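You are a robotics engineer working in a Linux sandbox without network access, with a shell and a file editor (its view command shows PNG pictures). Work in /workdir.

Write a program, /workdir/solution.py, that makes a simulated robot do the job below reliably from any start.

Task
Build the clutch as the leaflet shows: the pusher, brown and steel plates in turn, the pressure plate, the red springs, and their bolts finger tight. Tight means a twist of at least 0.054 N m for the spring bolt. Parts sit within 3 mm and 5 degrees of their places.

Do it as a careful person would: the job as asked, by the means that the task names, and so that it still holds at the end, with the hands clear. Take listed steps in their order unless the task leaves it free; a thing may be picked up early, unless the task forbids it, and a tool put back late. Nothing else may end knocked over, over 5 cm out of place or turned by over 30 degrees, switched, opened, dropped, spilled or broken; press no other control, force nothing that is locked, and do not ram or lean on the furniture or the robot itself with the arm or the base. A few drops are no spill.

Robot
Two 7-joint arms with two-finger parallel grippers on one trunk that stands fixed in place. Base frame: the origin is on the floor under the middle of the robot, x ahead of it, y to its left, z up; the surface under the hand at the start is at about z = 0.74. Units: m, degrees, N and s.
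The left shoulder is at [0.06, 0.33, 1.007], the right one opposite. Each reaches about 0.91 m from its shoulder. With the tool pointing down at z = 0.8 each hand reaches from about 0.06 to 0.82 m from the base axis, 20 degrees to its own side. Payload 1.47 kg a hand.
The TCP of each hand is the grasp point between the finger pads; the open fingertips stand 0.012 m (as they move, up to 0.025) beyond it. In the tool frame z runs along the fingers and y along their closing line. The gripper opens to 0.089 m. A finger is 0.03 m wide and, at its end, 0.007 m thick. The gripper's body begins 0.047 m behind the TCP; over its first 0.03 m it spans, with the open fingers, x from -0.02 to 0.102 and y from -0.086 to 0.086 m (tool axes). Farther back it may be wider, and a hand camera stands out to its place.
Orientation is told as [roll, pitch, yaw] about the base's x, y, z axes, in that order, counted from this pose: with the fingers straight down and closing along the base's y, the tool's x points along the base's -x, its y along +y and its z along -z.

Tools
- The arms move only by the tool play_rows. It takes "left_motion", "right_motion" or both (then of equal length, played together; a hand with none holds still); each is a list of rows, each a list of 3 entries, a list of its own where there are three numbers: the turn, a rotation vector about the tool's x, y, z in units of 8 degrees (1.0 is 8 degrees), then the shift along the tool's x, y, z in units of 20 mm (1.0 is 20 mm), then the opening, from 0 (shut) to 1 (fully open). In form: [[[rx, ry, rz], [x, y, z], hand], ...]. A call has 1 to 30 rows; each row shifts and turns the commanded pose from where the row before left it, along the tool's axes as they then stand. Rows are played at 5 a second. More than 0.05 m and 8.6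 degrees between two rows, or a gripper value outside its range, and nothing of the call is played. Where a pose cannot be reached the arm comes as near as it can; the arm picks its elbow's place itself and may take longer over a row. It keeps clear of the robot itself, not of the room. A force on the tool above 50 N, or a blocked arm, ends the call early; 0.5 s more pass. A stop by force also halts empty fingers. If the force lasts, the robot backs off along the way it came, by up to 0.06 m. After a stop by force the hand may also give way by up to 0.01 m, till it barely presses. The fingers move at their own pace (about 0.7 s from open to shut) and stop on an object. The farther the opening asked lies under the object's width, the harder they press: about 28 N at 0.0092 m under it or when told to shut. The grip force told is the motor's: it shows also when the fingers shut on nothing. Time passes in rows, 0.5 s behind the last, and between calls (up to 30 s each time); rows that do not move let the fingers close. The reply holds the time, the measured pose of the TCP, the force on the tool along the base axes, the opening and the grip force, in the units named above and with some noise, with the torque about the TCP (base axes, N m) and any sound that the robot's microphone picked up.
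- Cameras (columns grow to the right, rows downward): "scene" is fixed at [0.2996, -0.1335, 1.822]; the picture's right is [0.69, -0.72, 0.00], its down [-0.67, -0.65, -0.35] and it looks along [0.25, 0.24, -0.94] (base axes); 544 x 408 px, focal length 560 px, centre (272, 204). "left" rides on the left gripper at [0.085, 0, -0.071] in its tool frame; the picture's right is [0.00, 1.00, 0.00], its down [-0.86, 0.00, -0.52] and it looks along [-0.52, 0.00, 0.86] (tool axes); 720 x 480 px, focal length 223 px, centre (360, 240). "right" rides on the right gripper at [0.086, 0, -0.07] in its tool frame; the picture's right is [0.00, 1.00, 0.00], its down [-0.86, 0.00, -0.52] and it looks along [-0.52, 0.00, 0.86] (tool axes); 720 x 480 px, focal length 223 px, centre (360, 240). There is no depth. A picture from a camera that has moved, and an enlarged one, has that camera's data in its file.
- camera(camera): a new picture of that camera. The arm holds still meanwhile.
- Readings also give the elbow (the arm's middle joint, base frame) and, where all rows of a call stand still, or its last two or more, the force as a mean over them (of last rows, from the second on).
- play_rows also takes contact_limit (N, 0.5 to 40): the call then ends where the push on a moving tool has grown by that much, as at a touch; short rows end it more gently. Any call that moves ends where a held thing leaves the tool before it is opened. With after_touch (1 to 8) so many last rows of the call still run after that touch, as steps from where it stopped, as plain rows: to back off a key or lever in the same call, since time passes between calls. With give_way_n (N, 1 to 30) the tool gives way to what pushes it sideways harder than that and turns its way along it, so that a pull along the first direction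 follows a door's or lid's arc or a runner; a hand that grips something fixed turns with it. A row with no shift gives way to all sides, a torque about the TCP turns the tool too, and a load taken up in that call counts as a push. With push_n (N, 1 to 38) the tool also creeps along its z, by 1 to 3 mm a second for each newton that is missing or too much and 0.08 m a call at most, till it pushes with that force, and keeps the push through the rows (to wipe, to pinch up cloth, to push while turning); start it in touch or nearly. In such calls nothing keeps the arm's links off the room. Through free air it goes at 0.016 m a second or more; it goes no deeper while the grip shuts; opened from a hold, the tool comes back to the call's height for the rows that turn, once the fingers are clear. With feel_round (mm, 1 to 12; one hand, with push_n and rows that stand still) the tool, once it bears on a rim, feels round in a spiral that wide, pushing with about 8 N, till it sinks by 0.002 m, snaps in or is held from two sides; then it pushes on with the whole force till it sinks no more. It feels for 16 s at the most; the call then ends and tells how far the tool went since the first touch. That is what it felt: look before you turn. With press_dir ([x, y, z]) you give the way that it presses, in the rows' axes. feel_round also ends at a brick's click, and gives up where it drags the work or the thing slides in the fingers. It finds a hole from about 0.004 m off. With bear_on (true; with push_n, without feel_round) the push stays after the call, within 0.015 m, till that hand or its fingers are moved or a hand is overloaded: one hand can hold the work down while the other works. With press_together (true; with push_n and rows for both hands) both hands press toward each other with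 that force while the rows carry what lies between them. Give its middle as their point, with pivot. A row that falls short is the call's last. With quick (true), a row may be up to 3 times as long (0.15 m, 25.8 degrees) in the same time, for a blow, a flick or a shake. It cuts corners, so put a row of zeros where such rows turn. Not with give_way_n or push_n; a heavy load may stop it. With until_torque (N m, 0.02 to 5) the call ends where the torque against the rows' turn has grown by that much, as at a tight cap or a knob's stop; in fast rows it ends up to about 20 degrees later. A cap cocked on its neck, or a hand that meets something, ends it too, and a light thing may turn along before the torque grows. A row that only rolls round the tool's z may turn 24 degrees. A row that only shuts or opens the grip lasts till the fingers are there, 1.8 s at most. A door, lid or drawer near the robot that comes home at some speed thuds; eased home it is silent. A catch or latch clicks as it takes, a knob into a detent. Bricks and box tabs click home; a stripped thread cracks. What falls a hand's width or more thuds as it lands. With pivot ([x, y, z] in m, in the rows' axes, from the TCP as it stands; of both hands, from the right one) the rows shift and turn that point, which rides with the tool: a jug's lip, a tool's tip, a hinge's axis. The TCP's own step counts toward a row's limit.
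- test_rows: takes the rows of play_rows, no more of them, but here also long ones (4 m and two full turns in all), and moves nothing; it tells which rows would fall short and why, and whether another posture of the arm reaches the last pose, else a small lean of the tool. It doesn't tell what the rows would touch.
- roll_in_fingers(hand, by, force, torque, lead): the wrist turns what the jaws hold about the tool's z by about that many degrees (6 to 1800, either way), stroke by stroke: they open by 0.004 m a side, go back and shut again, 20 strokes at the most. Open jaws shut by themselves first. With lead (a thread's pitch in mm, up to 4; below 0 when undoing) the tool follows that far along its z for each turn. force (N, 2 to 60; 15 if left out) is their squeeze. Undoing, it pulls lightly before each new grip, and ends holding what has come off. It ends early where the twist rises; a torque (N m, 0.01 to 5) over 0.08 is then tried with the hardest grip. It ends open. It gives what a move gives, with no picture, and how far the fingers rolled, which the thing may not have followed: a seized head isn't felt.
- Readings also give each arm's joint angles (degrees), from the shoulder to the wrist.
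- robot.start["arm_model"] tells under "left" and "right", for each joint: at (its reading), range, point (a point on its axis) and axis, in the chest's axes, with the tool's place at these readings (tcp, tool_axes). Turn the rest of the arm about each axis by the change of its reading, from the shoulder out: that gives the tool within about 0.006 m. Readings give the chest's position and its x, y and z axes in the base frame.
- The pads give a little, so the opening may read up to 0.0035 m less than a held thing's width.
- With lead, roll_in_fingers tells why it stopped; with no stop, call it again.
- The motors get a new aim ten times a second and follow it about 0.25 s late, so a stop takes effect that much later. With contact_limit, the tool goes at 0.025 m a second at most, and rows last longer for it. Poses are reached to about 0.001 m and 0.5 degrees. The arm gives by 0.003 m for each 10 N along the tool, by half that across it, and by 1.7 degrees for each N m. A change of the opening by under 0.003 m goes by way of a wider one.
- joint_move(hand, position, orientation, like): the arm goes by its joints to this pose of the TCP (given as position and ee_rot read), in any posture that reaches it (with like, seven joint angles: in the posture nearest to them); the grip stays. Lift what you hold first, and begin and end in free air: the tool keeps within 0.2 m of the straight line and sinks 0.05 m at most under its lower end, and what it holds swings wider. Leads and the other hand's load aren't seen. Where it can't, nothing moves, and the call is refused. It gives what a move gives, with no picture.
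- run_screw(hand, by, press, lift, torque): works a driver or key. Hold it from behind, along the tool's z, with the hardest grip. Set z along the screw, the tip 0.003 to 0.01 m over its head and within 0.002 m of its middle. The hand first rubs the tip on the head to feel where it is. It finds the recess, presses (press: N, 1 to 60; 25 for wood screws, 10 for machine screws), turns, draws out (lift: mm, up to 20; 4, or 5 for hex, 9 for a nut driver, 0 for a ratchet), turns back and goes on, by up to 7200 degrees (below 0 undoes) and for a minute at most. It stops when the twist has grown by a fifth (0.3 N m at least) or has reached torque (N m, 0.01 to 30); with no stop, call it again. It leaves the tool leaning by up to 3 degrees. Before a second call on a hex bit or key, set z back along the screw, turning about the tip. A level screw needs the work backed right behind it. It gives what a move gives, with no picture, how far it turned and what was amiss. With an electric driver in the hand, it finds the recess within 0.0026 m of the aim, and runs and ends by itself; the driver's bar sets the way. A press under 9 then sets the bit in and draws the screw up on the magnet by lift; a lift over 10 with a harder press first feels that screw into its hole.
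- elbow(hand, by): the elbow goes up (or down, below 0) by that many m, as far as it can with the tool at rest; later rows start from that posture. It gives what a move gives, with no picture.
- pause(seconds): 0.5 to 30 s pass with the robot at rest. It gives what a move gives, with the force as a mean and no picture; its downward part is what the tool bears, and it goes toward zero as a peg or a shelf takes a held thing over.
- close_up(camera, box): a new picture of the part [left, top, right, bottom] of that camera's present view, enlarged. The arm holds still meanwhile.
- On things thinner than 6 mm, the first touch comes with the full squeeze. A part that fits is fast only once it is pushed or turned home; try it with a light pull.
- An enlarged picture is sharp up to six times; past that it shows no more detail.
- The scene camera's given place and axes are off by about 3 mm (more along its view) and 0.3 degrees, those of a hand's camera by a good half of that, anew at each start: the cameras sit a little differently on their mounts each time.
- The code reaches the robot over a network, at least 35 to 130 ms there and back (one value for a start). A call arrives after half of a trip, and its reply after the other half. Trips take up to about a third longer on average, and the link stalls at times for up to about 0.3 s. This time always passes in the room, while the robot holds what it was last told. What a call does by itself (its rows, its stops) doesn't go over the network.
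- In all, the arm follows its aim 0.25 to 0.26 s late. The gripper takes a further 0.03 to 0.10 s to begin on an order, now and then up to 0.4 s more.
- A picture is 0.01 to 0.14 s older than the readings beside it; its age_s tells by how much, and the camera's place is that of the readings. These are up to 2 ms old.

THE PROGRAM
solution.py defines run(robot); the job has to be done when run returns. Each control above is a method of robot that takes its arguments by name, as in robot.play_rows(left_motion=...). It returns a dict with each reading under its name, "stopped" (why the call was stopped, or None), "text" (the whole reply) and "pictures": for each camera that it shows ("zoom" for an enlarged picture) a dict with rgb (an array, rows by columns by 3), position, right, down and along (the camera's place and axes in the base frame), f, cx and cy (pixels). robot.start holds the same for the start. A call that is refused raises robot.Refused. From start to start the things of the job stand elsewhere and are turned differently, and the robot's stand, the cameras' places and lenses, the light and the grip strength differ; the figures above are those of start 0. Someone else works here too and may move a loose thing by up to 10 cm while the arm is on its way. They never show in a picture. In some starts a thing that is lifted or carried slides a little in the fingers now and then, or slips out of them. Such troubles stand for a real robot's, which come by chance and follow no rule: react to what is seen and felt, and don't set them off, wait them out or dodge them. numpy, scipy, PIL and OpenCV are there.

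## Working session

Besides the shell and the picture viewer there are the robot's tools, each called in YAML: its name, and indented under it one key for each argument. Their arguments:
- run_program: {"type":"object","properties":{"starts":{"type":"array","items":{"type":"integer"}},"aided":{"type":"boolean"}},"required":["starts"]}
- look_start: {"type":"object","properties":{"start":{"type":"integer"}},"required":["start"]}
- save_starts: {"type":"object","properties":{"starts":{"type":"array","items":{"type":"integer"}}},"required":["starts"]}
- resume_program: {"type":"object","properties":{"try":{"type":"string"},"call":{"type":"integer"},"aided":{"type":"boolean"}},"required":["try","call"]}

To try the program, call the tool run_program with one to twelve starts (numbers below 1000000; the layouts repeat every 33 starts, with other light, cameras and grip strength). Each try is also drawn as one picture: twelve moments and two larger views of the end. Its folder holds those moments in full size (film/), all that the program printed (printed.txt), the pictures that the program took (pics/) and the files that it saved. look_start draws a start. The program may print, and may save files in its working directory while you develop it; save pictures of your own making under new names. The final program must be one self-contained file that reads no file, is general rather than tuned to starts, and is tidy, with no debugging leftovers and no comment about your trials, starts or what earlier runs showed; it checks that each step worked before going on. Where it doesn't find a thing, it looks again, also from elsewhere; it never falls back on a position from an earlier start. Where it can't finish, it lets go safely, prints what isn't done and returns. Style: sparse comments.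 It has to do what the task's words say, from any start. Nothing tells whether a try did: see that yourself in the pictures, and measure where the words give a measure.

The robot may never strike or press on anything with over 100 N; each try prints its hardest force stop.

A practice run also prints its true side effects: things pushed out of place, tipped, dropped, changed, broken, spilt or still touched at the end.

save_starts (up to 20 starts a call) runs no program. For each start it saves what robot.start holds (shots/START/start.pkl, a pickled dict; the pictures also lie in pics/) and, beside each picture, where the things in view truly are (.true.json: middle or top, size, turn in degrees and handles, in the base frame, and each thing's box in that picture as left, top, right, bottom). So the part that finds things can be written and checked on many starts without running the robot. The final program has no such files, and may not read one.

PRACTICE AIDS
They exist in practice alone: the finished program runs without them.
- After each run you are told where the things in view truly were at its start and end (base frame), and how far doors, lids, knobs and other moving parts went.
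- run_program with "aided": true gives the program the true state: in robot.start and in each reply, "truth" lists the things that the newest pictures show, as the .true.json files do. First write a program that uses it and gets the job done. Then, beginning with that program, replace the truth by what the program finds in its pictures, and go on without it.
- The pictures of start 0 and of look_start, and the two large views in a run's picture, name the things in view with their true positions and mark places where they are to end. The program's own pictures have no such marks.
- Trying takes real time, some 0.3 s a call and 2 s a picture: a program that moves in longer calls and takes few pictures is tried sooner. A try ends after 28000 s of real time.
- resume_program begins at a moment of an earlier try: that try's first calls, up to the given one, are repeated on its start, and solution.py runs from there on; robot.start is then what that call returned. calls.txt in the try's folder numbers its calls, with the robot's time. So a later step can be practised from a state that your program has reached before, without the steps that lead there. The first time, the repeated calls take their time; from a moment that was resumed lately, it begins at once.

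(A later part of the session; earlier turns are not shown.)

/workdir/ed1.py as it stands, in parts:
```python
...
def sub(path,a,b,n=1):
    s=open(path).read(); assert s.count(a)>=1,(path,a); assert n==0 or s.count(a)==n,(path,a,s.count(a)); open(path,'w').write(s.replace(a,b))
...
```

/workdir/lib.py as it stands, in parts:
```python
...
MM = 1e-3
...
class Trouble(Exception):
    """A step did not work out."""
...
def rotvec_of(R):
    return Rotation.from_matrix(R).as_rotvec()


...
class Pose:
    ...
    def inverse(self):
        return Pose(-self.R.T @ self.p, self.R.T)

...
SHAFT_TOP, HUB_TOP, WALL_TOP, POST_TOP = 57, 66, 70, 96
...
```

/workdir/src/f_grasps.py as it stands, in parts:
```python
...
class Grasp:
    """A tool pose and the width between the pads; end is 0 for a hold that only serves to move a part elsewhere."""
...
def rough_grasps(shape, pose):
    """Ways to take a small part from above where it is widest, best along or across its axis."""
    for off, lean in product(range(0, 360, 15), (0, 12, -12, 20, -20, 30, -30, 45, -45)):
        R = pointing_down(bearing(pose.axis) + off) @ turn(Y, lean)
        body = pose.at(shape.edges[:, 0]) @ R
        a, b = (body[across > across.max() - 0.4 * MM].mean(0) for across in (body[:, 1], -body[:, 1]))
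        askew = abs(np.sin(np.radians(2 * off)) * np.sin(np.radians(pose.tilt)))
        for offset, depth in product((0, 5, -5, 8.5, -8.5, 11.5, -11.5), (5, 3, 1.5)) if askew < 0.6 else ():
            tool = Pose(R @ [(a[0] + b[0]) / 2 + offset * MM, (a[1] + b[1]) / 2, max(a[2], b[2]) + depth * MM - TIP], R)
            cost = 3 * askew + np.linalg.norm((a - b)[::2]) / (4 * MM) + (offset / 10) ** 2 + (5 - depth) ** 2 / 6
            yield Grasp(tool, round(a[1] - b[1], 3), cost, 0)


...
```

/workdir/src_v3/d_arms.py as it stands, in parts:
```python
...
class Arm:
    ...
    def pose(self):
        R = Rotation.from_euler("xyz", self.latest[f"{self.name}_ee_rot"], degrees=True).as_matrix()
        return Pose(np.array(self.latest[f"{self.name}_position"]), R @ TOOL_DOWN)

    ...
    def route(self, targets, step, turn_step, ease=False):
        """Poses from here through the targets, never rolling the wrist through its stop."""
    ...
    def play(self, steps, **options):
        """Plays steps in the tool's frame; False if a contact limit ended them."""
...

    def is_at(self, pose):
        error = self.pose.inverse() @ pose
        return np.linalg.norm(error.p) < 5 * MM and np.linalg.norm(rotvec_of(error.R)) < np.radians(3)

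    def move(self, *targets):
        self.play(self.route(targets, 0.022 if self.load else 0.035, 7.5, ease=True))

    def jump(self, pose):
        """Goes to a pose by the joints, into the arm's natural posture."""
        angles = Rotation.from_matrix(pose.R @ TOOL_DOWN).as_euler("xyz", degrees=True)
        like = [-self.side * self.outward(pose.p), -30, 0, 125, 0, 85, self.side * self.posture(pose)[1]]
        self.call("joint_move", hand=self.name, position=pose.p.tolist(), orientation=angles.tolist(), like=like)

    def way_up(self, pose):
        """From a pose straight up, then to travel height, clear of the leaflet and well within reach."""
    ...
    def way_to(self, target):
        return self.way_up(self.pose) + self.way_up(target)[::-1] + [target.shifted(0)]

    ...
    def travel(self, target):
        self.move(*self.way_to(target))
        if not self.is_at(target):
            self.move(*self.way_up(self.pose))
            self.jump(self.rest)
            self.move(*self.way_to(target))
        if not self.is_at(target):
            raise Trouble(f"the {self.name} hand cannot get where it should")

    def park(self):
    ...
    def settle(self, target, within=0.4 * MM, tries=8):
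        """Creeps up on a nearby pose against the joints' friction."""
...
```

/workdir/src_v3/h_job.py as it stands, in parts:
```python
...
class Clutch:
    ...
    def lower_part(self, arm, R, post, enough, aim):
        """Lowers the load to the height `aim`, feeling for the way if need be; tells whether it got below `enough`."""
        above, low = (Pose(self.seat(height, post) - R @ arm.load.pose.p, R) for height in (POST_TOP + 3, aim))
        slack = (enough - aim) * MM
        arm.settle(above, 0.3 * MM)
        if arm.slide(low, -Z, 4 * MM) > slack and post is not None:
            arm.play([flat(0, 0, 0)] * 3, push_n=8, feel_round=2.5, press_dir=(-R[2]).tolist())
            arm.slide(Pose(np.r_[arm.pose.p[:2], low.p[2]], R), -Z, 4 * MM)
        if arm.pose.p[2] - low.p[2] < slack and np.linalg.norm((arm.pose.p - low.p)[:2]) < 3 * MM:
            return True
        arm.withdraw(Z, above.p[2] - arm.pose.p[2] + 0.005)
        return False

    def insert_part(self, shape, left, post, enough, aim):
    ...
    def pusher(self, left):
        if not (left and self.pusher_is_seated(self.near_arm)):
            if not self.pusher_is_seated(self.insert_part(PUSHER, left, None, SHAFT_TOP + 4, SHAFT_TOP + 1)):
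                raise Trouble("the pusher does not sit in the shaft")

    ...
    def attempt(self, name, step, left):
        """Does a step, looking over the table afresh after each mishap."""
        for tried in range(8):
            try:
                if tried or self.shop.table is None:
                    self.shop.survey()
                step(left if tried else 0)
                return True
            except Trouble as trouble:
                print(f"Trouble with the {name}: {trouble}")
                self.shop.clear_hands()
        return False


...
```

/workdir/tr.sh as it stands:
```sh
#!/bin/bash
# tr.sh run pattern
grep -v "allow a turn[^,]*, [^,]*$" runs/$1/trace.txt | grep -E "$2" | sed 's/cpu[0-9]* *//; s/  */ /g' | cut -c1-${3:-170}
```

View /workdir/v/m.png

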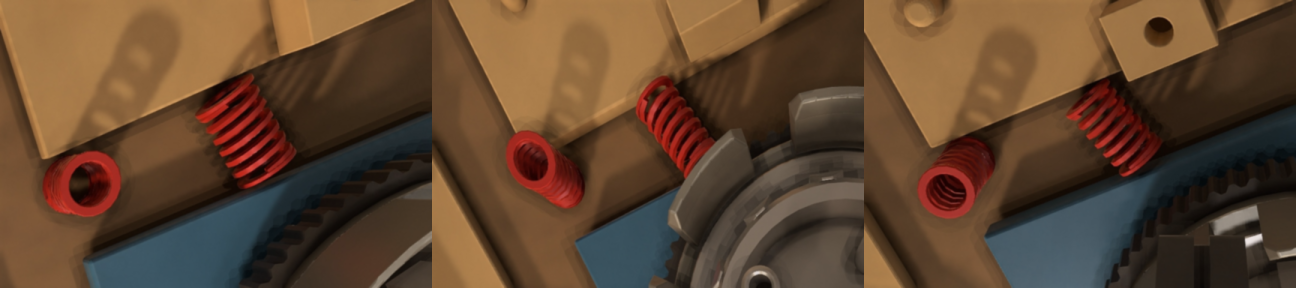

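```bash
cd /workdir; cat > e.py <<'E'
from ed1 import *
sub('src/d_arms.py','''    def is_at(self, pose):
        error = self.pose.inverse() @ pose
        return np.linalg.norm(error.p) < 5 * MM and np.linalg.norm(rotvec_of(error.R)) < np.radians(3)

    def move(self, *targets):
        self.play(self.route(targets, 0.022 if self.load else 0.035, 7.5, ease=True))
''','''    def is_at(self, pose, slack=1):
        error = self.pose.inverse() @ pose
        return max(np.linalg.norm(error.p) / (5 * MM), np.linalg.norm(rotvec_of(error.R)) / np.radians(3)) < slack

    def move(self, *targets):
        """Goes through the targets and makes up for a small miss; tells whether the hand got there."""
        for way in (targets, targets[-1:]):
            self.play(self.route(way, 0.022 if self.load else 0.035, 7.5, ease=True))
            if self.is_at(way[-1]) or not self.is_at(way[-1], 4):
                break
        return self.is_at(targets[-1])
''')
sub('src/d_arms.py','''        self.move(*self.way_to(target))
        if not self.is_at(target):
            self.move(*self.way_up(self.pose))
            self.jump(self.rest)
            self.move(*self.way_to(target))
        if not self.is_at(target):
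            raise Trouble(f"the {self.name} hand cannot get where it should")
''','''        if not self.move(*self.way_to(target)):
            self.move(*self.way_up(self.pose))
            self.jump(self.rest)
            if not self.move(*self.way_to(target)):
                raise Trouble(f"the {self.name} hand cannot get where it should")
''')
sub('src/d_arms.py','''        if not self.is_at(target):
            self.move(target)
        if not self.is_at(target):
            raise Trouble''','''        if not self.is_at(target) and not self.move(target):
            raise Trouble''')
sub('src/f_grasps.py','''            yield Grasp(tool, round(a[1] - b[1], 3), cost, 0)
''','''            if cost < 3.5:
                yield Grasp(tool, round(a[1] - b[1], 3), cost, 0)
''')
sub('src/h_job.py','SHAFT_TOP + 4, SHAFT_TOP + 1','SHAFT_TOP + 7, SHAFT_TOP + 4')
sub('src/h_job.py','''        if arm.pose.p[2] - low.p[2] < slack and np.linalg.norm((arm.pose.p - low.p)[:2]) < 3 * MM:
            return True
''','''        if arm.pose.p[2] - low.p[2] < slack and np.linalg.norm((arm.pose.p - low.p)[:2]) < 3 * MM:
            if post is None:
                arm.settle(Pose(np.r_[low.p[:2], arm.pose.p[2]], R), 0.3 * MM, 5)
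            return True
''')
sub('src/h_job.py','for tried in range(8)','for tried in range(12)')
E
python3 e.py && ./build.sh xt.py; for r in runs/034_*; do b=$(basename $r); echo "$b $(grep -E '^pusher' $r/printed.txt | tr '\n' ' ') releases: $(grep -c 'PUSH before' $r/trace.txt)"; grep 'PUSH before' $r/trace.txt | sed 's/.*yaw/yaw/' | cut -c1-80; done
```

```text
034_start694 pusher 4 True  releases: 2
yaw 11.7 off [-0.17 -1.5  59.26] w 16.4 [1.6, -1.8, 0.0]
yaw 12.0 off [ 1.000e-02 -1.600e-01  6.108e+01] w 16.4 [0.3, -0.1, 0.6]
034_start695 pusher 4 True  releases: 1
yaw 12.3 off [-0.1   0.8  60.96] w 16.5 [0.8, -0.4, 0.0]
034_start697 pusher 4 True  releases: 1
yaw 11.9 off [7.500e-01 5.000e-02 6.308e+01] w 16.9 [0.5, 0.2, -1.2]
034_start698 pusher 4 True  releases: 1
yaw 11.9 off [-0.16 -0.1  60.45] w 16.7 [1.4, -0.2, 0.2]
034_start700 pusher 4 True  releases: 1
yaw 11.9 off [ 0.36 -0.61 60.12] w 16.6 [1.4, -0.2, -1.1]
034_start701 pusher the pusher left the left hand pusher 4 True  releases: 1
yaw 11.9 off [ 0.41 -0.7  62.4 ] w 17.0 [0.9, -0.9, -0.5]
034_start703 pusher 4 True  releases: 2
yaw 12.0 off [-0.25 -0.93 61.35] w 16.9 [0.3, -0.4, -0.4]
yaw 12.0 off [ 0.6   0.43 60.77] w 17.0 [-0.8, -0.1, -0.5]
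034_start707 pusher 4 True  releases: 1
yaw 12.4 off [ 0.46 -0.64 60.84] w 16.8 [0.0, 0.5, -0.6]
034_start711 pusher 4 True  releases: 1
yaw 12.0 off [1.300e-01 2.000e-02 6.058e+01] w 16.8 [0.5, -1.0, -0.3]
034_start720 pusher 4 True  releases: 1
yaw 12.0 off [ 0.36 -0.54 60.23] w 16.7 [0.3, 0.2, -0.3]
034_start723 pusher 4 True  releases: 1
yaw 11.8 off [ 0.79  0.35 62.21] w 16.9 [1.2, -0.2, -0.3]
034_start724 pusher 4 True  releases: 2
yaw 11.9 off [ 1.07 -0.36 62.04] w 16.8 [7.2, -1.5, 1.2]
yaw 11.9 off [ 0.6   0.45 62.79] w 16.6 [1.2, -0.3, 1.1]
```

run_program:
  starts: [727,730,733,736,739,740,742,744,745,748,751,754]

```text
start 727: the program ran to its end; ended at 2299 s after 1235 calls; force stops 0; side effects: none; picture: runs/036_start727/film.png
truly, at the start (base frame, m): clutch basket middle [0.517, 0.053, 0.788], turned -82.0 degrees; friction plate middle [0.498, 0.403, 0.761], turned -91.0 degrees; friction plate middle [0.495, 0.263, 0.761], turned -82.0 degrees; friction plate middle [0.638, 0.399, 0.761], turned -105.0 degrees; friction plate middle [0.635, 0.259, 0.761], turned -86.0 degrees; steel plate middle [0.526, -0.131, 0.761], turned -84.0 degrees; steel plate middle [0.524, -0.271, 0.761], turned -95.0 degrees; steel plate middle [0.666, -0.133, 0.761], turned -79.0 degrees; pressure plate middle [0.664, -0.273, 0.771], turned -81.0 degrees; clutch pusher middle [0.759, 0.012, 0.751], turned -16.0 degrees; clutch spring middle [0.751, 0.24, 0.753], turned 60.0 degrees; clutch spring middle [0.346, 0.033, 0.753], turned 77.0 degrees; clutch spring middle [0.672, 0.04, 0.761], turned 90.0 degrees; clutch spring middle [0.612, 0.019, 0.748], turned 99.0 degrees; spring bolt middle [0.693, 0.162, 0.752], turned -106.0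 degrees; spring bolt middle [0.772, 0.325, 0.752], turned -54.0 degrees
truly, at the end (base frame, m): clutch basket middle [0.517, 0.053, 0.788], turned -82.0 degrees; friction plate middle [0.517, 0.053, 0.794], turned -173.0 degrees; friction plate middle [0.517, 0.053, 0.785], turned -82.0 degrees; friction plate middle [0.517, 0.053, 0.799], turned 98.0 degrees; friction plate middle [0.517, 0.053, 0.79], turned 7.0 degrees; steel plate middle [0.517, 0.053, 0.788], turned 7.0 degrees; steel plate middle [0.517, 0.053, 0.796], turned -172.0 degrees; steel plate middle [0.517, 0.053, 0.792], turned -82.0 degrees; pressure plate middle [0.517, 0.054, 0.812], turned 8.0 degrees; clutch spring middle [0.532, 0.073, 0.823], turned 41.0 degrees; clutch spring middle [0.536, 0.038, 0.823], turned 81.0 degrees; clutch spring middle [0.501, 0.033, 0.823], turned 16.0 degrees; clutch spring middle [0.497, 0.068, 0.823], turned 137.0 degrees; spring bolt middle [0.497, 0.069, 0.835], turned -123.0 degrees; spring bolt middle [0.501, 0.033, 0.835], turned -93.0 degrees; spring bolt middle [0.537, 0.038, 0.835], turned -93.0 degrees
Trouble with the survey: the basket is not where it was
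Trouble with the brown plate: the brown plate does not lie flat in the basket
Trouble with the bolt: no bolt could be found and reached
Trouble with the bolt: no bolt could be found and reached
The clutch is built.

start 730: the program ran to its end; ended at 2124 s after 1080 calls; force stops 0; side effects: none; picture: runs/036_start730/film.png
truly, at the start (base frame, m): clutch basket middle [0.528, 0.06, 0.788], turned -90.0 degrees; friction plate middle [0.509, 0.444, 0.761], turned -94.0 degrees; friction plate middle [0.499, 0.305, 0.761], turned -85.0 degrees; friction plate middle [0.649, 0.434, 0.761], turned -108.0 degrees; friction plate middle [0.638, 0.294, 0.761], turned -89.0 degrees; steel plate middle [0.442, -0.131, 0.761], turned -81.0 degrees; steel plate middle [0.448, -0.271, 0.761], turned -92.0 degrees; steel plate middle [0.582, -0.125, 0.761], turned -76.0 degrees; pressure plate middle [0.588, -0.265, 0.771], turned -78.0 degrees; clutch pusher middle [0.642, 0.06, 0.765], turned 90.0 degrees; clutch spring middle [0.711, 0.183, 0.753], turned 171.0 degrees; clutch spring middle [0.616, 0.128, 0.748], turned -95.0 degrees; clutch spring middle [0.41, 0.048, 0.753], turned 2.0 degrees; clutch spring middle [0.7, -0.072, 0.753], turned 84.0 degrees; spring bolt middle [0.626, 0.009, 0.752], turned -74.0 degrees; spring bolt middle [0.745, 0.055, 0.752], turned -115.0 degrees
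truly, at the end (base frame, m): clutch basket middle [0.528, 0.06, 0.788], turned -90.0 degrees; friction plate middle [0.528, 0.061, 0.794], turned -180.0 degrees; friction plate middle [0.528, 0.061, 0.785], turned -180.0 degrees; friction plate middle [0.528, 0.06, 0.799], turned -180.0 degrees; friction plate middle [0.528, 0.061, 0.79], turned 0.0 degrees; steel plate middle [0.528, 0.06, 0.792], turned 0.0 degrees; steel plate middle [0.528, 0.06, 0.796], turned -179.0 degrees; steel plate middle [0.528, 0.06, 0.788], turned 1.0 degrees; pressure plate middle [0.527, 0.06, 0.812], turned 0.0 degrees; clutch spring middle [0.545, 0.042, 0.823], turned 165.0 degrees; clutch spring middle [0.546, 0.078, 0.823], turned 62.0 degrees; clutch spring middle [0.509, 0.078, 0.823], turned 18.0 degrees; clutch spring middle [0.51, 0.042, 0.823], turned 108.0 degrees; spring bolt middle [0.51, 0.078, 0.835], turned -101.0 degrees; spring bolt middle [0.51, 0.042, 0.835], turned -160.0 degrees; spring bolt middle [0.546, 0.042, 0.835], turned -130.0 degrees
The clutch is built.

start 733: the program ran to its end; ended at 2130 s after 1179 calls; force stops 0; side effects: none; picture: runs/036_start733/film.png
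truly, at the start (base frame, m): clutch basket middle [0.537, 0.101, 0.788], turned -89.0 degrees; friction plate middle [0.477, 0.439, 0.761], turned -90.0 degrees; friction plate middle [0.477, 0.299, 0.761], turned -81.0 degrees; friction plate middle [0.617, 0.44, 0.761], turned -104.0 degrees; friction plate middle [0.617, 0.3, 0.761], turned -85.0 degrees; steel plate middle [0.482, -0.077, 0.761], turned -83.0 degrees; steel plate middle [0.483, -0.217, 0.761], turned -94.0 degrees; steel plate middle [0.622, -0.077, 0.761], turned -78.0 degrees; pressure plate middle [0.623, -0.217, 0.771], turned -80.0 degrees; clutch pusher middle [0.755, -0.182, 0.751], turned 17.0 degrees; clutch spring middle [0.686, 0.003, 0.752], turned -6.0 degrees; clutch spring middle [0.745, 0.278, 0.753], turned 173.0 degrees; clutch spring middle [0.412, 0.184, 0.753], turned -40.0 degrees; clutch spring middle [0.757, 0.18, 0.753], turned 180.0 degrees; spring bolt middle [0.669, 0.14, 0.76], turned 120.0 degrees; spring bolt middle [0.641, 0.216, 0.75], turned -48.0 degrees
truly, at the end (base frame, m): clutch basket middle [0.536, 0.101, 0.788], turned -88.0 degrees; friction plate middle [0.537, 0.101, 0.794], turned -178.0 degrees; friction plate middle [0.536, 0.1, 0.785], turned 2.0 degrees; friction plate middle [0.536, 0.102, 0.799], turned -178.0 degrees; friction plate middle [0.536, 0.101, 0.79], turned 1.0 degrees; steel plate middle [0.536, 0.101, 0.788], turned 2.0 degrees; steel plate middle [0.536, 0.1, 0.796], turned 1.0 degrees; steel plate middle [0.536, 0.101, 0.792], turned 3.0 degrees; pressure plate middle [0.536, 0.102, 0.812], turned -88.0 degrees; clutch pusher middle [0.536, 0.101, 0.796], turned 74.0 degrees; clutch spring middle [0.519, 0.082, 0.823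], turned -121.0 degrees; clutch spring middle [0.553, 0.12, 0.823], turned -178.0 degrees; clutch spring middle [0.517, 0.118, 0.823], turned -46.0 degrees; clutch spring middle [0.555, 0.083, 0.823], turned 149.0 degrees; spring bolt middle [0.518, 0.118, 0.835], turned 112.0 degrees; spring bolt middle [0.555, 0.083, 0.835], turned -129.0 degrees
Trouble with the pressure plate: the pressure plate left the right hand
The clutch is built.

start 736: the program ran to its end; ended at 1989 s after 1107 calls; force stops 0; side effects: none; picture: runs/036_start736/film.png
truly, at the start (base frame, m): clutch basket middle [0.549, 0.043, 0.788], turned -90.0 degrees; friction plate middle [0.535, 0.449, 0.761], turned -97.0 degrees; friction plate middle [0.519, 0.31, 0.761], turned -88.0 degrees; friction plate middle [0.674, 0.433, 0.761], turned -111.0 degrees; friction plate middle [0.658, 0.294, 0.761], turned -92.0 degrees; steel plate middle [0.573, -0.125, 0.761], turned -83.0 degrees; steel plate middle [0.573, -0.265, 0.761], turned -94.0 degrees; steel plate middle [0.713, -0.125, 0.761], turned -78.0 degrees; pressure plate middle [0.713, -0.265, 0.771], turned -80.0 degrees; clutch pusher middle [0.684, 0.165, 0.758], turned -169.0 degrees; clutch spring middle [0.734, -0.016, 0.753], turned 102.0 degrees; clutch spring middle [0.794, -0.024, 0.753], turned 133.0 degrees; clutch spring middle [0.722, 0.081, 0.761], turned 92.0 degrees; clutch spring middle [0.84, -0.206, 0.753], turned 115.0 degrees; spring bolt middle [0.745, 0.164, 0.764], turned 14.0 degrees; spring bolt middle [0.826, 0.304, 0.752], turned 173.0 degrees
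truly, at the end (base frame, m): clutch basket middle [0.549, 0.043, 0.788], turned -90.0 degrees; friction plate middle [0.549, 0.043, 0.794], turned -180.0 degrees; friction plate middle [0.549, 0.044, 0.785], turned -180.0 degrees; friction plate middle [0.549, 0.043, 0.799], turned -180.0 degrees; friction plate middle [0.549, 0.044, 0.79], turned -180.0 degrees; steel plate middle [0.549, 0.043, 0.788], turned 1.0 degrees; steel plate middle [0.549, 0.043, 0.796], turned 179.0 degrees; steel plate middle [0.549, 0.043, 0.792], turned -90.0 degrees; pressure plate middle [0.548, 0.043, 0.812], turned 0.0 degrees; clutch pusher middle [0.548, 0.044, 0.796], turned -154.0 degrees; clutch spring middle [0.531, 0.025, 0.823], turned 102.0 degrees; clutch spring middle [0.567, 0.025, 0.823], turned 145.0 degrees; clutch spring middle [0.531, 0.062, 0.823], turned 77.0 degrees; clutch spring middle [0.567, 0.061, 0.823], turned 156.0 degrees; spring bolt middle [0.531, 0.025, 0.835], turned -10.0 degrees; spring bolt middle [0.567, 0.061, 0.835], turned 124.0 degrees
The clutch is built.

start 739: the program ran to its end; ended at 2303 s after 1277 calls; force stops 0; side effects: none; picture: runs/036_start739/film.png
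truly, at the start (base frame, m): clutch basket middle [0.507, 0.012, 0.788], turned -169.0 degrees; friction plate middle [0.454, 0.37, 0.761], turned -78.0 degrees; friction plate middle [0.483, 0.233, 0.761], turned -69.0 degrees; friction plate middle [0.591, 0.4, 0.761], turned -92.0 degrees; friction plate middle [0.62, 0.263, 0.761], turned -73.0 degrees; steel plate middle [0.541, -0.172, 0.761], turned -87.0 degrees; steel plate middle [0.533, -0.312, 0.761], turned -98.0 degrees; steel plate middle [0.681, -0.181, 0.761], turned -82.0 degrees; pressure plate middle [0.672, -0.321, 0.771], turned -84.0 degrees; clutch pusher middle [0.684, -0.069, 0.758], turned 76.0 degrees; clutch spring middle [0.635, 0.059, 0.761], turned 149.0 degrees; clutch spring middle [0.753, -0.034, 0.753], turned -69.0 degrees; clutch spring middle [0.617, -0.027, 0.748], turned -91.0 degrees; clutch spring middle [0.322, -0.018, 0.753], turned 139.0 degrees; spring bolt middle [0.758, 0.037, 0.752], turned 17.0 degrees; spring bolt middle [0.735, 0.088, 0.764], turned 165.0 degrees
truly, at the end (base frame, m): clutch basket middle [0.507, 0.012, 0.788], turned -169.0 degrees; friction plate middle [0.506, 0.012, 0.794], turned -78.0 degrees; friction plate middle [0.506, 0.012, 0.785], turned -79.0 degrees; friction plate middle [0.506, 0.011, 0.799], turned -79.0 degrees; friction plate middle [0.506, 0.012, 0.79], turned -79.0 degrees; steel plate middle [0.506, 0.012, 0.788], turned -169.0 degrees; steel plate middle [0.506, 0.012, 0.796], turned -169.0 degrees; steel plate middle [0.507, 0.012, 0.792], turned -169.0 degrees; pressure plate middle [0.506, 0.012, 0.812], turned 11.0 degrees; clutch spring middle [0.52, 0.033, 0.823], turned 117.0 degrees; clutch spring middle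 [0.527, -0.002, 0.823], turned -79.0 degrees; clutch spring middle [0.485, 0.026, 0.823], turned -159.0 degrees; clutch spring middle [0.493, -0.008, 0.823], turned 146.0 degrees; spring bolt middle [0.492, -0.009, 0.835], turned -59.0 degrees; spring bolt middle [0.521, 0.033, 0.835], turned 136.0 degrees; spring bolt middle [0.528, -0.002, 0.835], turned -30.0 degrees
Trouble with the spring: the spring left the right hand
Trouble with the spring: the spring left the right hand
Trouble with the bolt: the bolt is no longer where it was
The clutch is built.

start 740: the program ran to its end; ended at 3747 s after 1432 calls; force stops 0; side effects: none; picture: runs/036_start740/film.png
truly, at the start (base frame, m): clutch basket middle [0.528, 0.06, 0.788], turned -90.0 degrees; friction plate middle [0.523, 0.385, 0.761], turned -90.0 degrees; friction plate middle [0.523, 0.245, 0.761], turned -81.0 degrees; friction plate middle [0.663, 0.385, 0.761], turned -104.0 degrees; friction plate middle [0.663, 0.245, 0.761], turned -85.0 degrees; steel plate middle [0.543, -0.126, 0.761], turned -80.0 degrees; steel plate middle [0.551, -0.266, 0.761], turned -91.0 degrees; steel plate middle [0.683, -0.119, 0.761], turned -75.0 degrees; pressure plate middle [0.691, -0.258, 0.771], turned -77.0 degrees; clutch pusher middle [0.761, 0.353, 0.751], turned 121.0 degrees; clutch spring middle [0.767, 0.308, 0.753], turned -75.0 degrees; clutch spring middle [0.408, 0.107, 0.753], turned -98.0 degrees; clutch spring middle [0.615, 0.085, 0.753], turned 41.0 degrees; clutch spring middle [0.622, 0.138, 0.753], turned 97.0 degrees; spring bolt middle [0.427, 0.191, 0.752], turned -50.0 degrees; spring bolt middle [0.678, 0.079, 0.76], turned -10.0 degrees
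truly, at the end (base frame, m): clutch basket middle [0.528, 0.061, 0.788], turned -90.0 degrees; friction plate middle [0.528, 0.061, 0.794], turned -180.0 degrees; friction plate middle [0.528, 0.061, 0.785], turned 1.0 degrees; friction plate middle [0.528, 0.061, 0.799], turned 180.0 degrees; friction plate middle [0.528, 0.06, 0.79], turned 0.0 degrees; steel plate middle [0.528, 0.06, 0.788], turned 1.0 degrees; steel plate middle [0.528, 0.061, 0.796], turned -179.0 degrees; steel plate middle [0.527, 0.06, 0.792], turned -90.0 degrees; pressure plate middle [0.528, 0.061, 0.812], turned 1.0 degrees; clutch pusher middle [0.528, 0.061, 0.796], turned 77.0 degrees; clutch spring middle [0.547, 0.042, 0.823], turned -101.0 degrees; clutch spring middle [0.51, 0.042, 0.823], turned -100.0 degrees; clutch spring middle [0.546, 0.079, 0.823], turned -156.0 degrees; clutch spring middle [0.51, 0.078, 0.823], turned 86.0 degrees; spring bolt middle [0.51, 0.043, 0.835], turned -100.0 degrees; spring bolt middle [0.546, 0.043, 0.835], turned -40.0 degrees
Trouble with the pusher: the fingers did not shut on the pusher
Trouble with the bolt: the bolt left the right hand
Trouble with the bolt: the bolt does not get tight
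Trouble with the bolt: the bolt does not get tight
The clutch is built.

start 742: the program ran to its end; ended at 2192 s after 1138 calls; force stops 0; side effects: none; picture: runs/036_start742/film.png
truly, at the start (base frame, m): clutch basket middle [0.487, 0.013, 0.788], turned -88.0 degrees; friction plate middle [0.502, 0.366, 0.761], turned -88.0 degrees; friction plate middle [0.506, 0.226, 0.761], turned -79.0 degrees; friction plate middle [0.642, 0.369, 0.761], turned -102.0 degrees; friction plate middle [0.646, 0.23, 0.761], turned -83.0 degrees; steel plate middle [0.552, -0.183, 0.761], turned -86.0 degrees; steel plate middle [0.546, -0.322, 0.761], turned -97.0 degrees; steel plate middle [0.692, -0.189, 0.761], turned -81.0 degrees; pressure plate middle [0.686, -0.329, 0.771], turned -83.0 degrees; clutch pusher middle [0.758, -0.086, 0.751], turned 109.0 degrees; clutch spring middle [0.651, 0.05, 0.761], turned 45.0 degrees; clutch spring middle [0.6, 0.084, 0.753], turned -8.0 degrees; clutch spring middle [0.672, -0.01, 0.761], turned 90.0 degrees; clutch spring middle [0.757, 0.144, 0.753], turned 74.0 degrees; spring bolt middle [0.757, -0.005, 0.752], turned 116.0 degrees; spring bolt middle [0.716, 0.031, 0.764], turned 90.0 degrees
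truly, at the end (base frame, m): clutch basket middle [0.487, 0.013, 0.788], turned -88.0 degrees; friction plate middle [0.488, 0.013, 0.794], turned -178.0 degrees; friction plate middle [0.487, 0.013, 0.785], turned 2.0 degrees; friction plate middle [0.486, 0.012, 0.799], turned 92.0 degrees; friction plate middle [0.487, 0.012, 0.79], turned 2.0 degrees; steel plate middle [0.487, 0.013, 0.788], turned -88.0 degrees; steel plate middle [0.488, 0.013, 0.796], turned -178.0 degrees; steel plate middle [0.487, 0.013, 0.792], turned -88.0 degrees; pressure plate middle [0.488, 0.012, 0.812], turned 1.0 degrees; clutch spring middle [0.47, -0.006, 0.823], turned 59.0 degrees; clutch spring middle [0.469, 0.03, 0.823], turned -8.0 degrees; clutch spring middle [0.506, -0.004, 0.823], turned 120.0 degrees; clutch spring middle [0.504, 0.032, 0.823], turned 57.0 degrees; spring bolt middle [0.505, 0.031, 0.835], turned 142.0 degrees; spring bolt middle [0.506, -0.005, 0.835], turned 81.0 degrees; spring bolt middle [0.469, 0.03, 0.835], turned 97.0 degrees
Trouble with the bolt: the fingers met something beside the bolt
The clutch is built.

start 744: the program ran to its end; ended at 1959 s after 1061 calls; force stops 0; side effects: none; picture: runs/036_start744/film.png
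truly, at the start (base frame, m): clutch basket middle [0.528, 0.06, 0.788], turned -90.0 degrees; friction plate middle [0.436, 0.418, 0.761], turned -97.0 degrees; friction plate middle [0.419, 0.279, 0.761], turned -88.0 degrees; friction plate middle [0.575, 0.401, 0.761], turned -111.0 degrees; friction plate middle [0.558, 0.262, 0.761], turned -92.0 degrees; steel plate middle [0.547, -0.14, 0.761], turned -83.0 degrees; steel plate middle [0.548, -0.28, 0.761], turned -94.0 degrees; steel plate middle [0.687, -0.139, 0.761], turned -78.0 degrees; pressure plate middle [0.688, -0.279, 0.771], turned -80.0 degrees; clutch pusher middle [0.432, -0.025, 0.751], turned -81.0 degrees; clutch spring middle [0.678, -0.022, 0.761], turned -31.0 degrees; clutch spring middle [0.797, 0.269, 0.753], turned -103.0 degrees; clutch spring middle [0.623, 0.079, 0.753], turned 109.0 degrees; clutch spring middle [0.754, 0.033, 0.753], turned -177.0 degrees; spring bolt middle [0.423, 0.146, 0.752], turned -22.0 degrees; spring bolt middle [0.628, 0.128, 0.752], turned 122.0 degrees
truly, at the end (base frame, m): clutch basket middle [0.528, 0.06, 0.788], turned -90.0 degrees; friction plate middle [0.528, 0.061, 0.799], turned -180.0 degrees; friction plate middle [0.527, 0.06, 0.79], turned -90.0 degrees; friction plate middle [0.528, 0.06, 0.794], turned -180.0 degrees; friction plate middle [0.528, 0.06, 0.785], turned -1.0 degrees; steel plate middle [0.528, 0.06, 0.788], turned -1.0 degrees; steel plate middle [0.528, 0.06, 0.796], turned -180.0 degrees; steel plate middle [0.527, 0.06, 0.792], turned -91.0 degrees; pressure plate middle [0.528, 0.06, 0.812], turned 0.0 degrees; clutch pusher middle [0.528, 0.059, 0.796], turned -124.0 degrees; clutch spring middle [0.509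, 0.042, 0.823], turned -24.0 degrees; clutch spring middle [0.546, 0.078, 0.823], turned -147.0 degrees; clutch spring middle [0.511, 0.078, 0.823], turned 94.0 degrees; clutch spring middle [0.545, 0.042, 0.823], turned 156.0 degrees; spring bolt middle [0.546, 0.042, 0.835], turned -40.0 degrees; spring bolt middle [0.51, 0.078, 0.835], turned 80.0 degrees
The clutch is built.

start 745: the program ran to its end; ended at 1996 s after 1035 calls; force stops 0; side effects: none; picture: runs/036_start745/film.png
truly, at the start (base frame, m): clutch basket middle [0.578, 0.01, 0.788], turned -90.0 degrees; friction plate middle [0.423, 0.349, 0.761], turned -71.0 degrees; friction plate middle [0.469, 0.217, 0.761], turned -62.0 degrees; friction plate middle [0.556, 0.395, 0.761], turned -85.0 degrees; friction plate middle [0.601, 0.263, 0.761], turned -66.0 degrees; steel plate middle [0.455, -0.167, 0.761], turned -92.0 degrees; steel plate middle [0.434, -0.305, 0.761], turned -103.0 degrees; steel plate middle [0.593, -0.187, 0.761], turned -87.0 degrees; pressure plate middle [0.573, -0.326, 0.771], turned -89.0 degrees; clutch pusher middle [0.807, -0.017, 0.751], turned 171.0 degrees; clutch spring middle [0.755, 0.147, 0.753], turned 100.0 degrees; clutch spring middle [0.685, 0.04, 0.761], turned 38.0 degrees; clutch spring middle [0.778, -0.087, 0.753], turned -124.0 degrees; clutch spring middle [0.686, -0.038, 0.761], turned 0.0 degrees; spring bolt middle [0.725, 0.044, 0.76], turned 176.0 degrees; spring bolt middle [0.723, -0.045, 0.76], turned -166.0 degrees
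truly, at the end (base frame, m): clutch basket middle [0.578, 0.01, 0.788], turned -90.0 degrees; friction plate middle [0.577, 0.011, 0.794], turned 0.0 degrees; friction plate middle [0.578, 0.01, 0.785], turned 0.0 degrees; friction plate middle [0.578, 0.011, 0.799], turned 0.0 degrees; friction plate middle [0.578, 0.011, 0.79], turned 0.0 degrees; steel plate middle [0.578, 0.01, 0.792], turned -1.0 degrees; steel plate middle [0.578, 0.01, 0.796], turned 179.0 degrees; steel plate middle [0.578, 0.01, 0.788], turned -179.0 degrees; pressure plate middle [0.577, 0.01, 0.812], turned 0.0 degrees; clutch pusher middle [0.578, 0.01, 0.796], turned 141.0 degrees; clutch spring middle [0.596, -0.008, 0.823], turned 78.0 degrees; clutch spring middle [0.56, 0.028, 0.823], turned 83.0 degrees; clutch spring middle [0.596, 0.029, 0.823], turned -177.0 degrees; clutch spring middle [0.559, -0.007, 0.823], turned 30.0 degrees; spring bolt middle [0.56, -0.008, 0.835], turned 140.0 degrees; spring bolt middle [0.596, 0.028, 0.835], turned 139.0 degrees
The clutch is built.

start 748: the program ran to its end; ended at 2075 s after 1101 calls; force stops 0; side effects: none; picture: runs/036_start748/film.png
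truly, at the start (base frame, m): clutch basket middle [0.483, 0.104, 0.788], turned -86.0 degrees; friction plate middle [0.411, 0.476, 0.761], turned -106.0 degrees; friction plate middle [0.373, 0.342, 0.761], turned -97.0 degrees; friction plate middle [0.545, 0.439, 0.761], turned -120.0 degrees; friction plate middle [0.508, 0.304, 0.761], turned -101.0 degrees; steel plate middle [0.514, -0.083, 0.761], turned -85.0 degrees; steel plate middle [0.51, -0.223, 0.761], turned -96.0 degrees; steel plate middle [0.654, -0.088, 0.761], turned -80.0 degrees; pressure plate middle [0.65, -0.228, 0.771], turned -82.0 degrees; clutch pusher middle [0.751, 0.079, 0.751], turned 44.0 degrees; clutch spring middle [0.648, 0.153, 0.761], turned 89.0 degrees; clutch spring middle [0.665, 0.209, 0.753], turned -172.0 degrees; clutch spring middle [0.768, -0.134, 0.753], turned 126.0 degrees; clutch spring middle [0.646, 0.03, 0.761], turned 89.0 degrees; spring bolt middle [0.756, 0.132, 0.752], turned -62.0 degrees; spring bolt middle [0.768, -0.178, 0.752], turned 117.0 degrees
truly, at the end (base frame, m): clutch basket middle [0.483, 0.105, 0.788], turned -86.0 degrees; friction plate middle [0.483, 0.104, 0.799], turned -131.0 degrees; friction plate middle [0.483, 0.104, 0.79], turned -176.0 degrees; friction plate middle [0.484, 0.104, 0.794], turned 94.0 degrees; friction plate middle [0.483, 0.104, 0.785], turned -176.0 degrees; steel plate middle [0.483, 0.104, 0.788], turned 4.0 degrees; steel plate middle [0.484, 0.105, 0.796], turned -175.0 degrees; steel plate middle [0.483, 0.105, 0.792], turned -86.0 degrees; pressure plate middle [0.483, 0.105, 0.812], turned -87.0 degrees; clutch pusher middle [0.483, 0.104, 0.796], turned 66.0 degrees; clutch spring middle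 [0.464, 0.121, 0.823], turned 148.0 degrees; clutch spring middle [0.503, 0.087, 0.823], turned 174.0 degrees; clutch spring middle [0.5, 0.124, 0.823], turned 143.0 degrees; clutch spring middle [0.467, 0.086, 0.823], turned 57.0 degrees; spring bolt middle [0.502, 0.088, 0.835], turned -67.0 degrees; spring bolt middle [0.5, 0.124, 0.835], turned 158.0 degrees
Trouble with the brown plate: the brown plate left the left hand
The clutch is built.

start 751: the program ran to its end; ended at 3351 s after 1388 calls; force stops 0; side effects: none; picture: runs/036_start751/film.png
truly, at the start (base frame, m): clutch basket middle [0.528, 0.06, 0.788], turned -90.0 degrees; friction plate middle [0.406, 0.419, 0.761], turned -80.0 degrees; friction plate middle [0.43, 0.281, 0.761], turned -71.0 degrees; friction plate middle [0.544, 0.443, 0.761], turned -94.0 degrees; friction plate middle [0.568, 0.305, 0.761], turned -75.0 degrees; steel plate middle [0.453, -0.127, 0.761], turned -79.0 degrees; steel plate middle [0.463, -0.267, 0.761], turned -90.0 degrees; steel plate middle [0.592, -0.116, 0.761], turned -74.0 degrees; pressure plate middle [0.603, -0.256, 0.771], turned -76.0 degrees; clutch pusher middle [0.756, -0.126, 0.751], turned 149.0 degrees; clutch spring middle [0.751, -0.082, 0.753], turned 157.0 degrees; clutch spring middle [0.635, -0.001, 0.761], turned 125.0 degrees; clutch spring middle [0.749, 0.035, 0.753], turned 107.0 degrees; clutch spring middle [0.403, 0.063, 0.753], turned 58.0 degrees; spring bolt middle [0.631, 0.127, 0.751], turned -77.0 degrees; spring bolt middle [0.716, 0.081, 0.764], turned 90.0 degrees
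truly, at the end (base frame, m): clutch basket middle [0.527, 0.06, 0.788], turned -90.0 degrees; friction plate middle [0.528, 0.06, 0.794], turned -135.0 degrees; friction plate middle [0.527, 0.06, 0.785], turned 0.0 degrees; friction plate middle [0.527, 0.06, 0.799], turned 180.0 degrees; friction plate middle [0.527, 0.06, 0.79], turned -1.0 degrees; steel plate middle [0.528, 0.06, 0.792], turned 0.0 degrees; steel plate middle [0.527, 0.059, 0.796], turned -180.0 degrees; steel plate middle [0.528, 0.06, 0.788], turned 0.0 degrees; pressure plate middle [0.528, 0.06, 0.812], turned 0.0 degrees; clutch pusher middle [0.528, 0.06, 0.796], turned 177.0 degrees; clutch spring middle [0.546, 0.077, 0.823], turned -167.0 degrees; clutch spring middle [0.51, 0.042, 0.823], turned 135.0 degrees; clutch spring middle [0.546, 0.042, 0.823], turned 77.0 degrees; clutch spring middle [0.51, 0.078, 0.823], turned 87.0 degrees; spring bolt middle [0.51, 0.078, 0.835], turned -40.0 degrees; spring bolt middle [0.545, 0.042, 0.835], turned 49.0 degrees
Trouble with the survey: the basket is not where it was
Trouble with the survey: the basket is not where it was
Trouble with the survey: the basket is not where it was
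Trouble with the pressure plate: the pressure plate left the right hand
Trouble with the bolt: the bolt does not get tight
The clutch is built.

start 754: the program ran to its end; ended at 1848 s after 955 calls; force stops 0; side effects: none; picture: runs/036_start754/film.png
truly, at the start (base frame, m): clutch basket middle [0.514, 0.055, 0.788], turned -86.0 degrees; friction plate middle [0.439, 0.421, 0.761], turned -102.0 degrees; friction plate middle [0.41, 0.284, 0.761], turned -93.0 degrees; friction plate middle [0.576, 0.392, 0.761], turned -116.0 degrees; friction plate middle [0.547, 0.255, 0.761], turned -97.0 degrees; steel plate middle [0.528, -0.135, 0.761], turned -86.0 degrees; steel plate middle [0.521, -0.275, 0.761], turned -97.0 degrees; steel plate middle [0.668, -0.142, 0.761], turned -81.0 degrees; pressure plate middle [0.661, -0.282, 0.771], turned -83.0 degrees; clutch pusher middle [0.596, 0.048, 0.75], turned -72.0 degrees; clutch spring middle [0.684, 0.004, 0.761], turned 32.0 degrees; clutch spring middle [0.663, 0.082, 0.761], turned 91.0 degrees; clutch spring middle [0.644, -0.015, 0.761], turned 50.0 degrees; clutch spring middle [0.752, 0.157, 0.753], turned 26.0 degrees; spring bolt middle [0.752, -0.028, 0.752], turned 34.0 degrees; spring bolt middle [0.622, 0.147, 0.752], turned -116.0 degrees
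truly, at the end (base frame, m): clutch basket middle [0.514, 0.055, 0.788], turned -86.0 degrees; friction plate middle [0.514, 0.055, 0.799], turned -176.0 degrees; friction plate middle [0.513, 0.054, 0.79], turned -86.0 degrees; friction plate middle [0.513, 0.054, 0.794], turned 94.0 degrees; friction plate middle [0.513, 0.054, 0.785], turned 4.0 degrees; steel plate middle [0.513, 0.054, 0.788], turned 4.0 degrees; steel plate middle [0.514, 0.054, 0.796], turned -176.0 degrees; steel plate middle [0.514, 0.055, 0.792], turned -88.0 degrees; pressure plate middle [0.514, 0.055, 0.812], turned 4.0 degrees; clutch spring middle [0.532, 0.038, 0.823], turned -7.0 degrees; clutch spring middle [0.496, 0.036, 0.823], turned 62.0 degrees; clutch spring middle [0.494, 0.071, 0.823], turned 66.0 degrees; clutch spring middle [0.531, 0.073, 0.823], turned 6.0 degrees; spring bolt middle [0.53, 0.074, 0.835], turned 38.0 degrees; spring bolt middle [0.494, 0.071, 0.835], turned -157.0 degrees; spring bolt middle [0.497, 0.035, 0.835], turned 53.0 degrees
Trouble with the spring: the spring is no longer where it was
The clutch is built.
```

```bash
cd /workdir; ./tr.sh 036_start740 'bolt_height|tighten|=====|roll|stop|! ' 200 | awk '$1>1400' | head -90
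```

```text
 1403.5 c948 sup bolt_height (v216) bolt [509.7 78.2 822.1] y-0.0 t0.0 0.47
 1403.5 c948 sup bolt_height (v216) bolt [509.7 78.2 823.5] y-0.0 t0.1 0.45
 1403.5 c948 sup bolt_height (v216) bolt [509.7 78.3 828.4] y0.0 t0.1 0.75
 1403.5 c948 sup bolt_height (v216) bolt [509.7 78.3 828.6] y0.0 t0.1 0.75
 1403.5 c948 sup bolt_height (v216) bolt [509.7 78.3 828.7] y0.0 t0.1 0.74
 1403.5 c948 sup bolt_height (v216) bolt [509.7 78.2 831.3] y0.0 t0.0 0.54
 1403.5 c948 bolt_height left 0 M -> 6.555 
 1476.7 c954 note left roll_in_fingers {'fingers rolled': '1270.0', 'strokes': '8'}
 1486.7 c959 sup bolt_height (v217) bolt [509.7 78.3 824.6] y-0.0 t0.1 0.76
 1486.7 c959 sup bolt_height (v217) bolt [509.7 78.3 824.8] y0.0 t0.1 0.77
 1486.7 c959 sup bolt_height (v217) bolt [509.7 78.3 824.9] y0.0 t0.1 0.76
 1486.7 c959 sup bolt_height (v217) bolt [509.7 78.3 826.2] y-0.0 t0.1 0.60
 1486.7 c959 sup bolt_height (v217) bolt [509.7 78.2 827.5] y-0.0 t0.1 0.52
 1486.7 c959 sup bolt_height (v217) bolt [509.7 78.2 830.3] y0.0 t0.0 0.28
 1486.7 c959 bolt_height left 0 M -> 2.789 
 1555.1 c963 note left roll_in_fingers {'fingers rolled': '918.0', 'strokes': '8'}
 1564.0 c967 sup bolt_height (v218) bolt [509.7 78.3 822.5] y0.0 t0.1 0.77
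 1564.0 c967 sup bolt_height (v218) bolt [509.7 78.3 822.8] y0.0 t0.2 0.73
 1564.0 c967 sup bolt_height (v218) bolt [509.7 78.2 825.3] y-0.0 t0.0 0.49
 1564.0 c967 sup bolt_height (v218) bolt [509.7 78.2 825.5] y0.0 t0.1 0.50
 1564.0 c967 sup bolt_height (v218) bolt [509.7 78.2 830. ] y-0.0 t0.0 0.24
 1564.0 c967 sup bolt_height (v218) bolt [509.7 78.2 831.6] y0.0 t0.0 0.19
 1564.0 c967 bolt_height left 0 M -> 0.4798 
 1647.0 c974 note left roll_in_fingers {'fingers rolled': '467.0', 'strokes': '11'}
 1652.1 c977 sup bolt_height (v219) bolt [509.7 78.3 822.7] y0.0 t0.1 0.77
 1652.1 c977 sup bolt_height (v219) bolt [509.7 78.3 822.8] y0.0 t0.1 0.77
 1652.1 c977 sup bolt_height (v219) bolt [509.7 78.2 825.5] y-0.0 t0.0 0.50
 1652.1 c977 sup bolt_height (v219) bolt [509.7 78.2 825.7] y-0.0 t0.0 0.50
 1652.1 c977 sup bolt_height (v219) bolt [509.7 78.2 830.2] y-0.0 t0.0 0.23
 1652.1 c977 sup bolt_height (v219) bolt [509.7 78.2 831.9] y0.0 t0.0 0.18
 1652.1 c977 bolt_height left 0 M -> 0.7714 
 1689.8 c985 stop left the twist at the wrist rose to the torque asked for [0.3, -0.2, -0.1]
 1689.8 c985 note left roll_in_fingers {'fingers rolled': '194.0', 'strokes': '5'}
 1693.9 c988 sup bolt_height (v220) bolt [509.7 78.3 822.4] y-0.0 t0.1 0.76
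 1693.9 c988 sup bolt_height (v220) bolt [509.7 78.3 822.6] y0.0 t0.1 0.76
 1693.9 c988 sup bolt_height (v220) bolt [509.7 78.2 825.1] y0.0 t0.0 0.49
 1693.9 c988 sup bolt_height (v220) bolt [509.7 78.2 825.4] y-0.0 t0.1 0.50
 1693.9 c988 sup bolt_height (v220) bolt [509.7 78.2 829.7] y-0.0 t0.0 0.22
 1693.9 c988 sup bolt_height (v220) bolt [509.7 78.2 831.4] y-0.0 t0.0 0.18
 1693.9 c988 bolt_height left 0 M -> 0.3476 
 1747.8 c994 stop left the twist at the wrist rose to the torque asked for [-0.1, 0.8, 0.6]
 1747.8 c994 note left roll_in_fingers {'fingers rolled': '434.0', 'strokes': '7'}
 1752.8 c997 sup bolt_height (v221) bolt [509.7 78.3 822.3] y0.0 t0.1 0.80
 1752.8 c997 sup bolt_height (v221) bolt [509.7 78.3 822.4] y0.0 t0.1 0.80
 1752.8 c997 sup bolt_height (v221) bolt [509.7 78.2 825.1] y0.0 t0.0 0.51
 1752.8 c997 sup bolt_height (v221) bolt [509.7 78.2 825.3] y-0.0 t0.0 0.51
 1752.8 c997 sup bolt_height (v221) bolt [509.7 78.2 829.9] y0.0 t0.0 0.20
 1752.8 c997 sup bolt_height (v221) bolt [509.7 78.2 831.6] y0.0 t0.0 0.16
 1752.8 c997 bolt_height left 0 M -> 0.3014 
 1752.8 c997 tighten 0 -> None 
 1752.8 c997 ===== bolt 3 rss172
 1794.6 c1029 stop left stopped in row 1 (left hand): the force on the tool changed by as much as was asked; the commanded pose now li [0.3, -0.4, 0.4]
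 1806.4 c1036 > tighten 2
 1809.4 c1038 sup bolt_height (v232) bolt [545.8 42.5 821.4] y0.0 t0.0 0.45
 1809.4 c1038 sup bolt_height (v232) bolt [545.8 42.5 822. ] y0.0 t0.0 0.47
 1809.4 c1038 sup bolt_height (v232) bolt [545.8 42.5 828.5] y0.0 t0.1 0.77
 1809.4 c1038 sup bolt_height (v232) bolt [545.8 42.5 828.5] y0.0 t0.1 0.77
 1809.4 c1038 sup bolt_height (v232) bolt [545.8 42.5 829.7] y-0.0 t0.0 0.62
 1809.4 c1038 sup bolt_height (v232) bolt [545.8 42.5 831.5] y0.0 t0.0 0.50
 1809.4 c1038 bolt_height left 2 M -> 6.54 
 1882.5 c1044 note left roll_in_fingers {'fingers rolled': '1270.0', 'strokes': '8'}
 1891.7 c1048 sup bolt_height (v233) bolt [545.8 42.5 824.7] y0.0 t0.1 0.74
 1891.7 c1048 sup bolt_height (v233) bolt [545.8 42.5 824.8] y-0.0 t0.1 0.74
 1891.7 c1048 sup bolt_height (v233) bolt [545.8 42.5 824.9] y-0.0 t0.1 0.75
 1891.7 c1048 sup bolt_height (v233) bolt [545.8 42.5 827.7] y-0.0 t0.0 0.49
 1891.7 c1048 sup bolt_height (v233) bolt [545.8 42.5 827.9] y0.0 t0.0 0.47
 1891.7 c1048 sup bolt_height (v233) bolt [545.8 42.5 831.7] y-0.0 t0.0 0.25
 1891.7 c1048 bolt_height left 2 M -> 2.868 
 1967.6 c1055 stop left the twist at the wrist rose to the torque asked for [1.5, 0.5, 0.3]
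 1967.6 c1055 note left roll_in_fingers {'fingers rolled': '914.0', 'strokes': '9'}
 1971.3 c1058 sup bolt_height (v234) bolt [545.8 42.5 822.5] y0.0 t0.1 0.76
 1971.3 c1058 sup bolt_height (v234) bolt [545.8 42.5 822.7] y0.0 t0.1 0.74
 1971.3 c1058 sup bolt_height (v234) bolt [545.8 42.5 825.3] y0.0 t0.0 0.57
 1971.3 c1058 sup bolt_height (v234) bolt [545.8 42.5 825.5] y0.0 t0.0 0.56
 1971.3 c1058 sup bolt_height (v234) bolt [545.8 42.5 828.6] y0.0 t0.0 0.29
 1971.3 c1058 sup bolt_height (v234) bolt [545.8 42.5 830.8] y-0.0 t0.0 0.25
 1971.3 c1058 bolt_height left 2 M -> 0.489 
 1987.5 c1064 stop left the twist at the wrist rose to the torque asked for [-0.2, -0.4, 1.3]
 1987.5 c1064 note left roll_in_fingers {'fingers rolled': '12.0', 'strokes': '2'}
 1991.2 c1067 sup bolt_height (v235) bolt [545.8 42.5 822.8] y0.0 t0.1 0.74
 1991.2 c1067 sup bolt_height (v235) bolt [545.8 42.5 822.9] y0.0 t0.0 0.73
 1991.2 c1067 sup bolt_height (v235) bolt [545.8 42.5 825.7] y0.0 t0.0 0.54
 1991.2 c1067 sup bolt_height (v235) bolt [545.8 42.5 825.8] y-0.0 t0.0 0.52
 1991.2 c1067 sup bolt_height (v235) bolt [545.8 42.5 830.5] y-0.0 t0.0 0.22
 1991.2 c1067 sup bolt_height (v235) bolt [545.8 42.5 831.8] y0.0 t0.0 0.22
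 1991.2 c1067 bolt_height left 2 M -> 0.8054 
 1991.2 c1067 tighten 2 -> None 
 1991.2 c1067 ===== bolt 2 rss172
 2041.0 c1107 stop left stopped in row 1 (left hand): the force on the tool changed by as much as was asked; the commanded pose now li [-0.6, 1.1, -0.3]
 2053.5 c1115 > tighten 1
```

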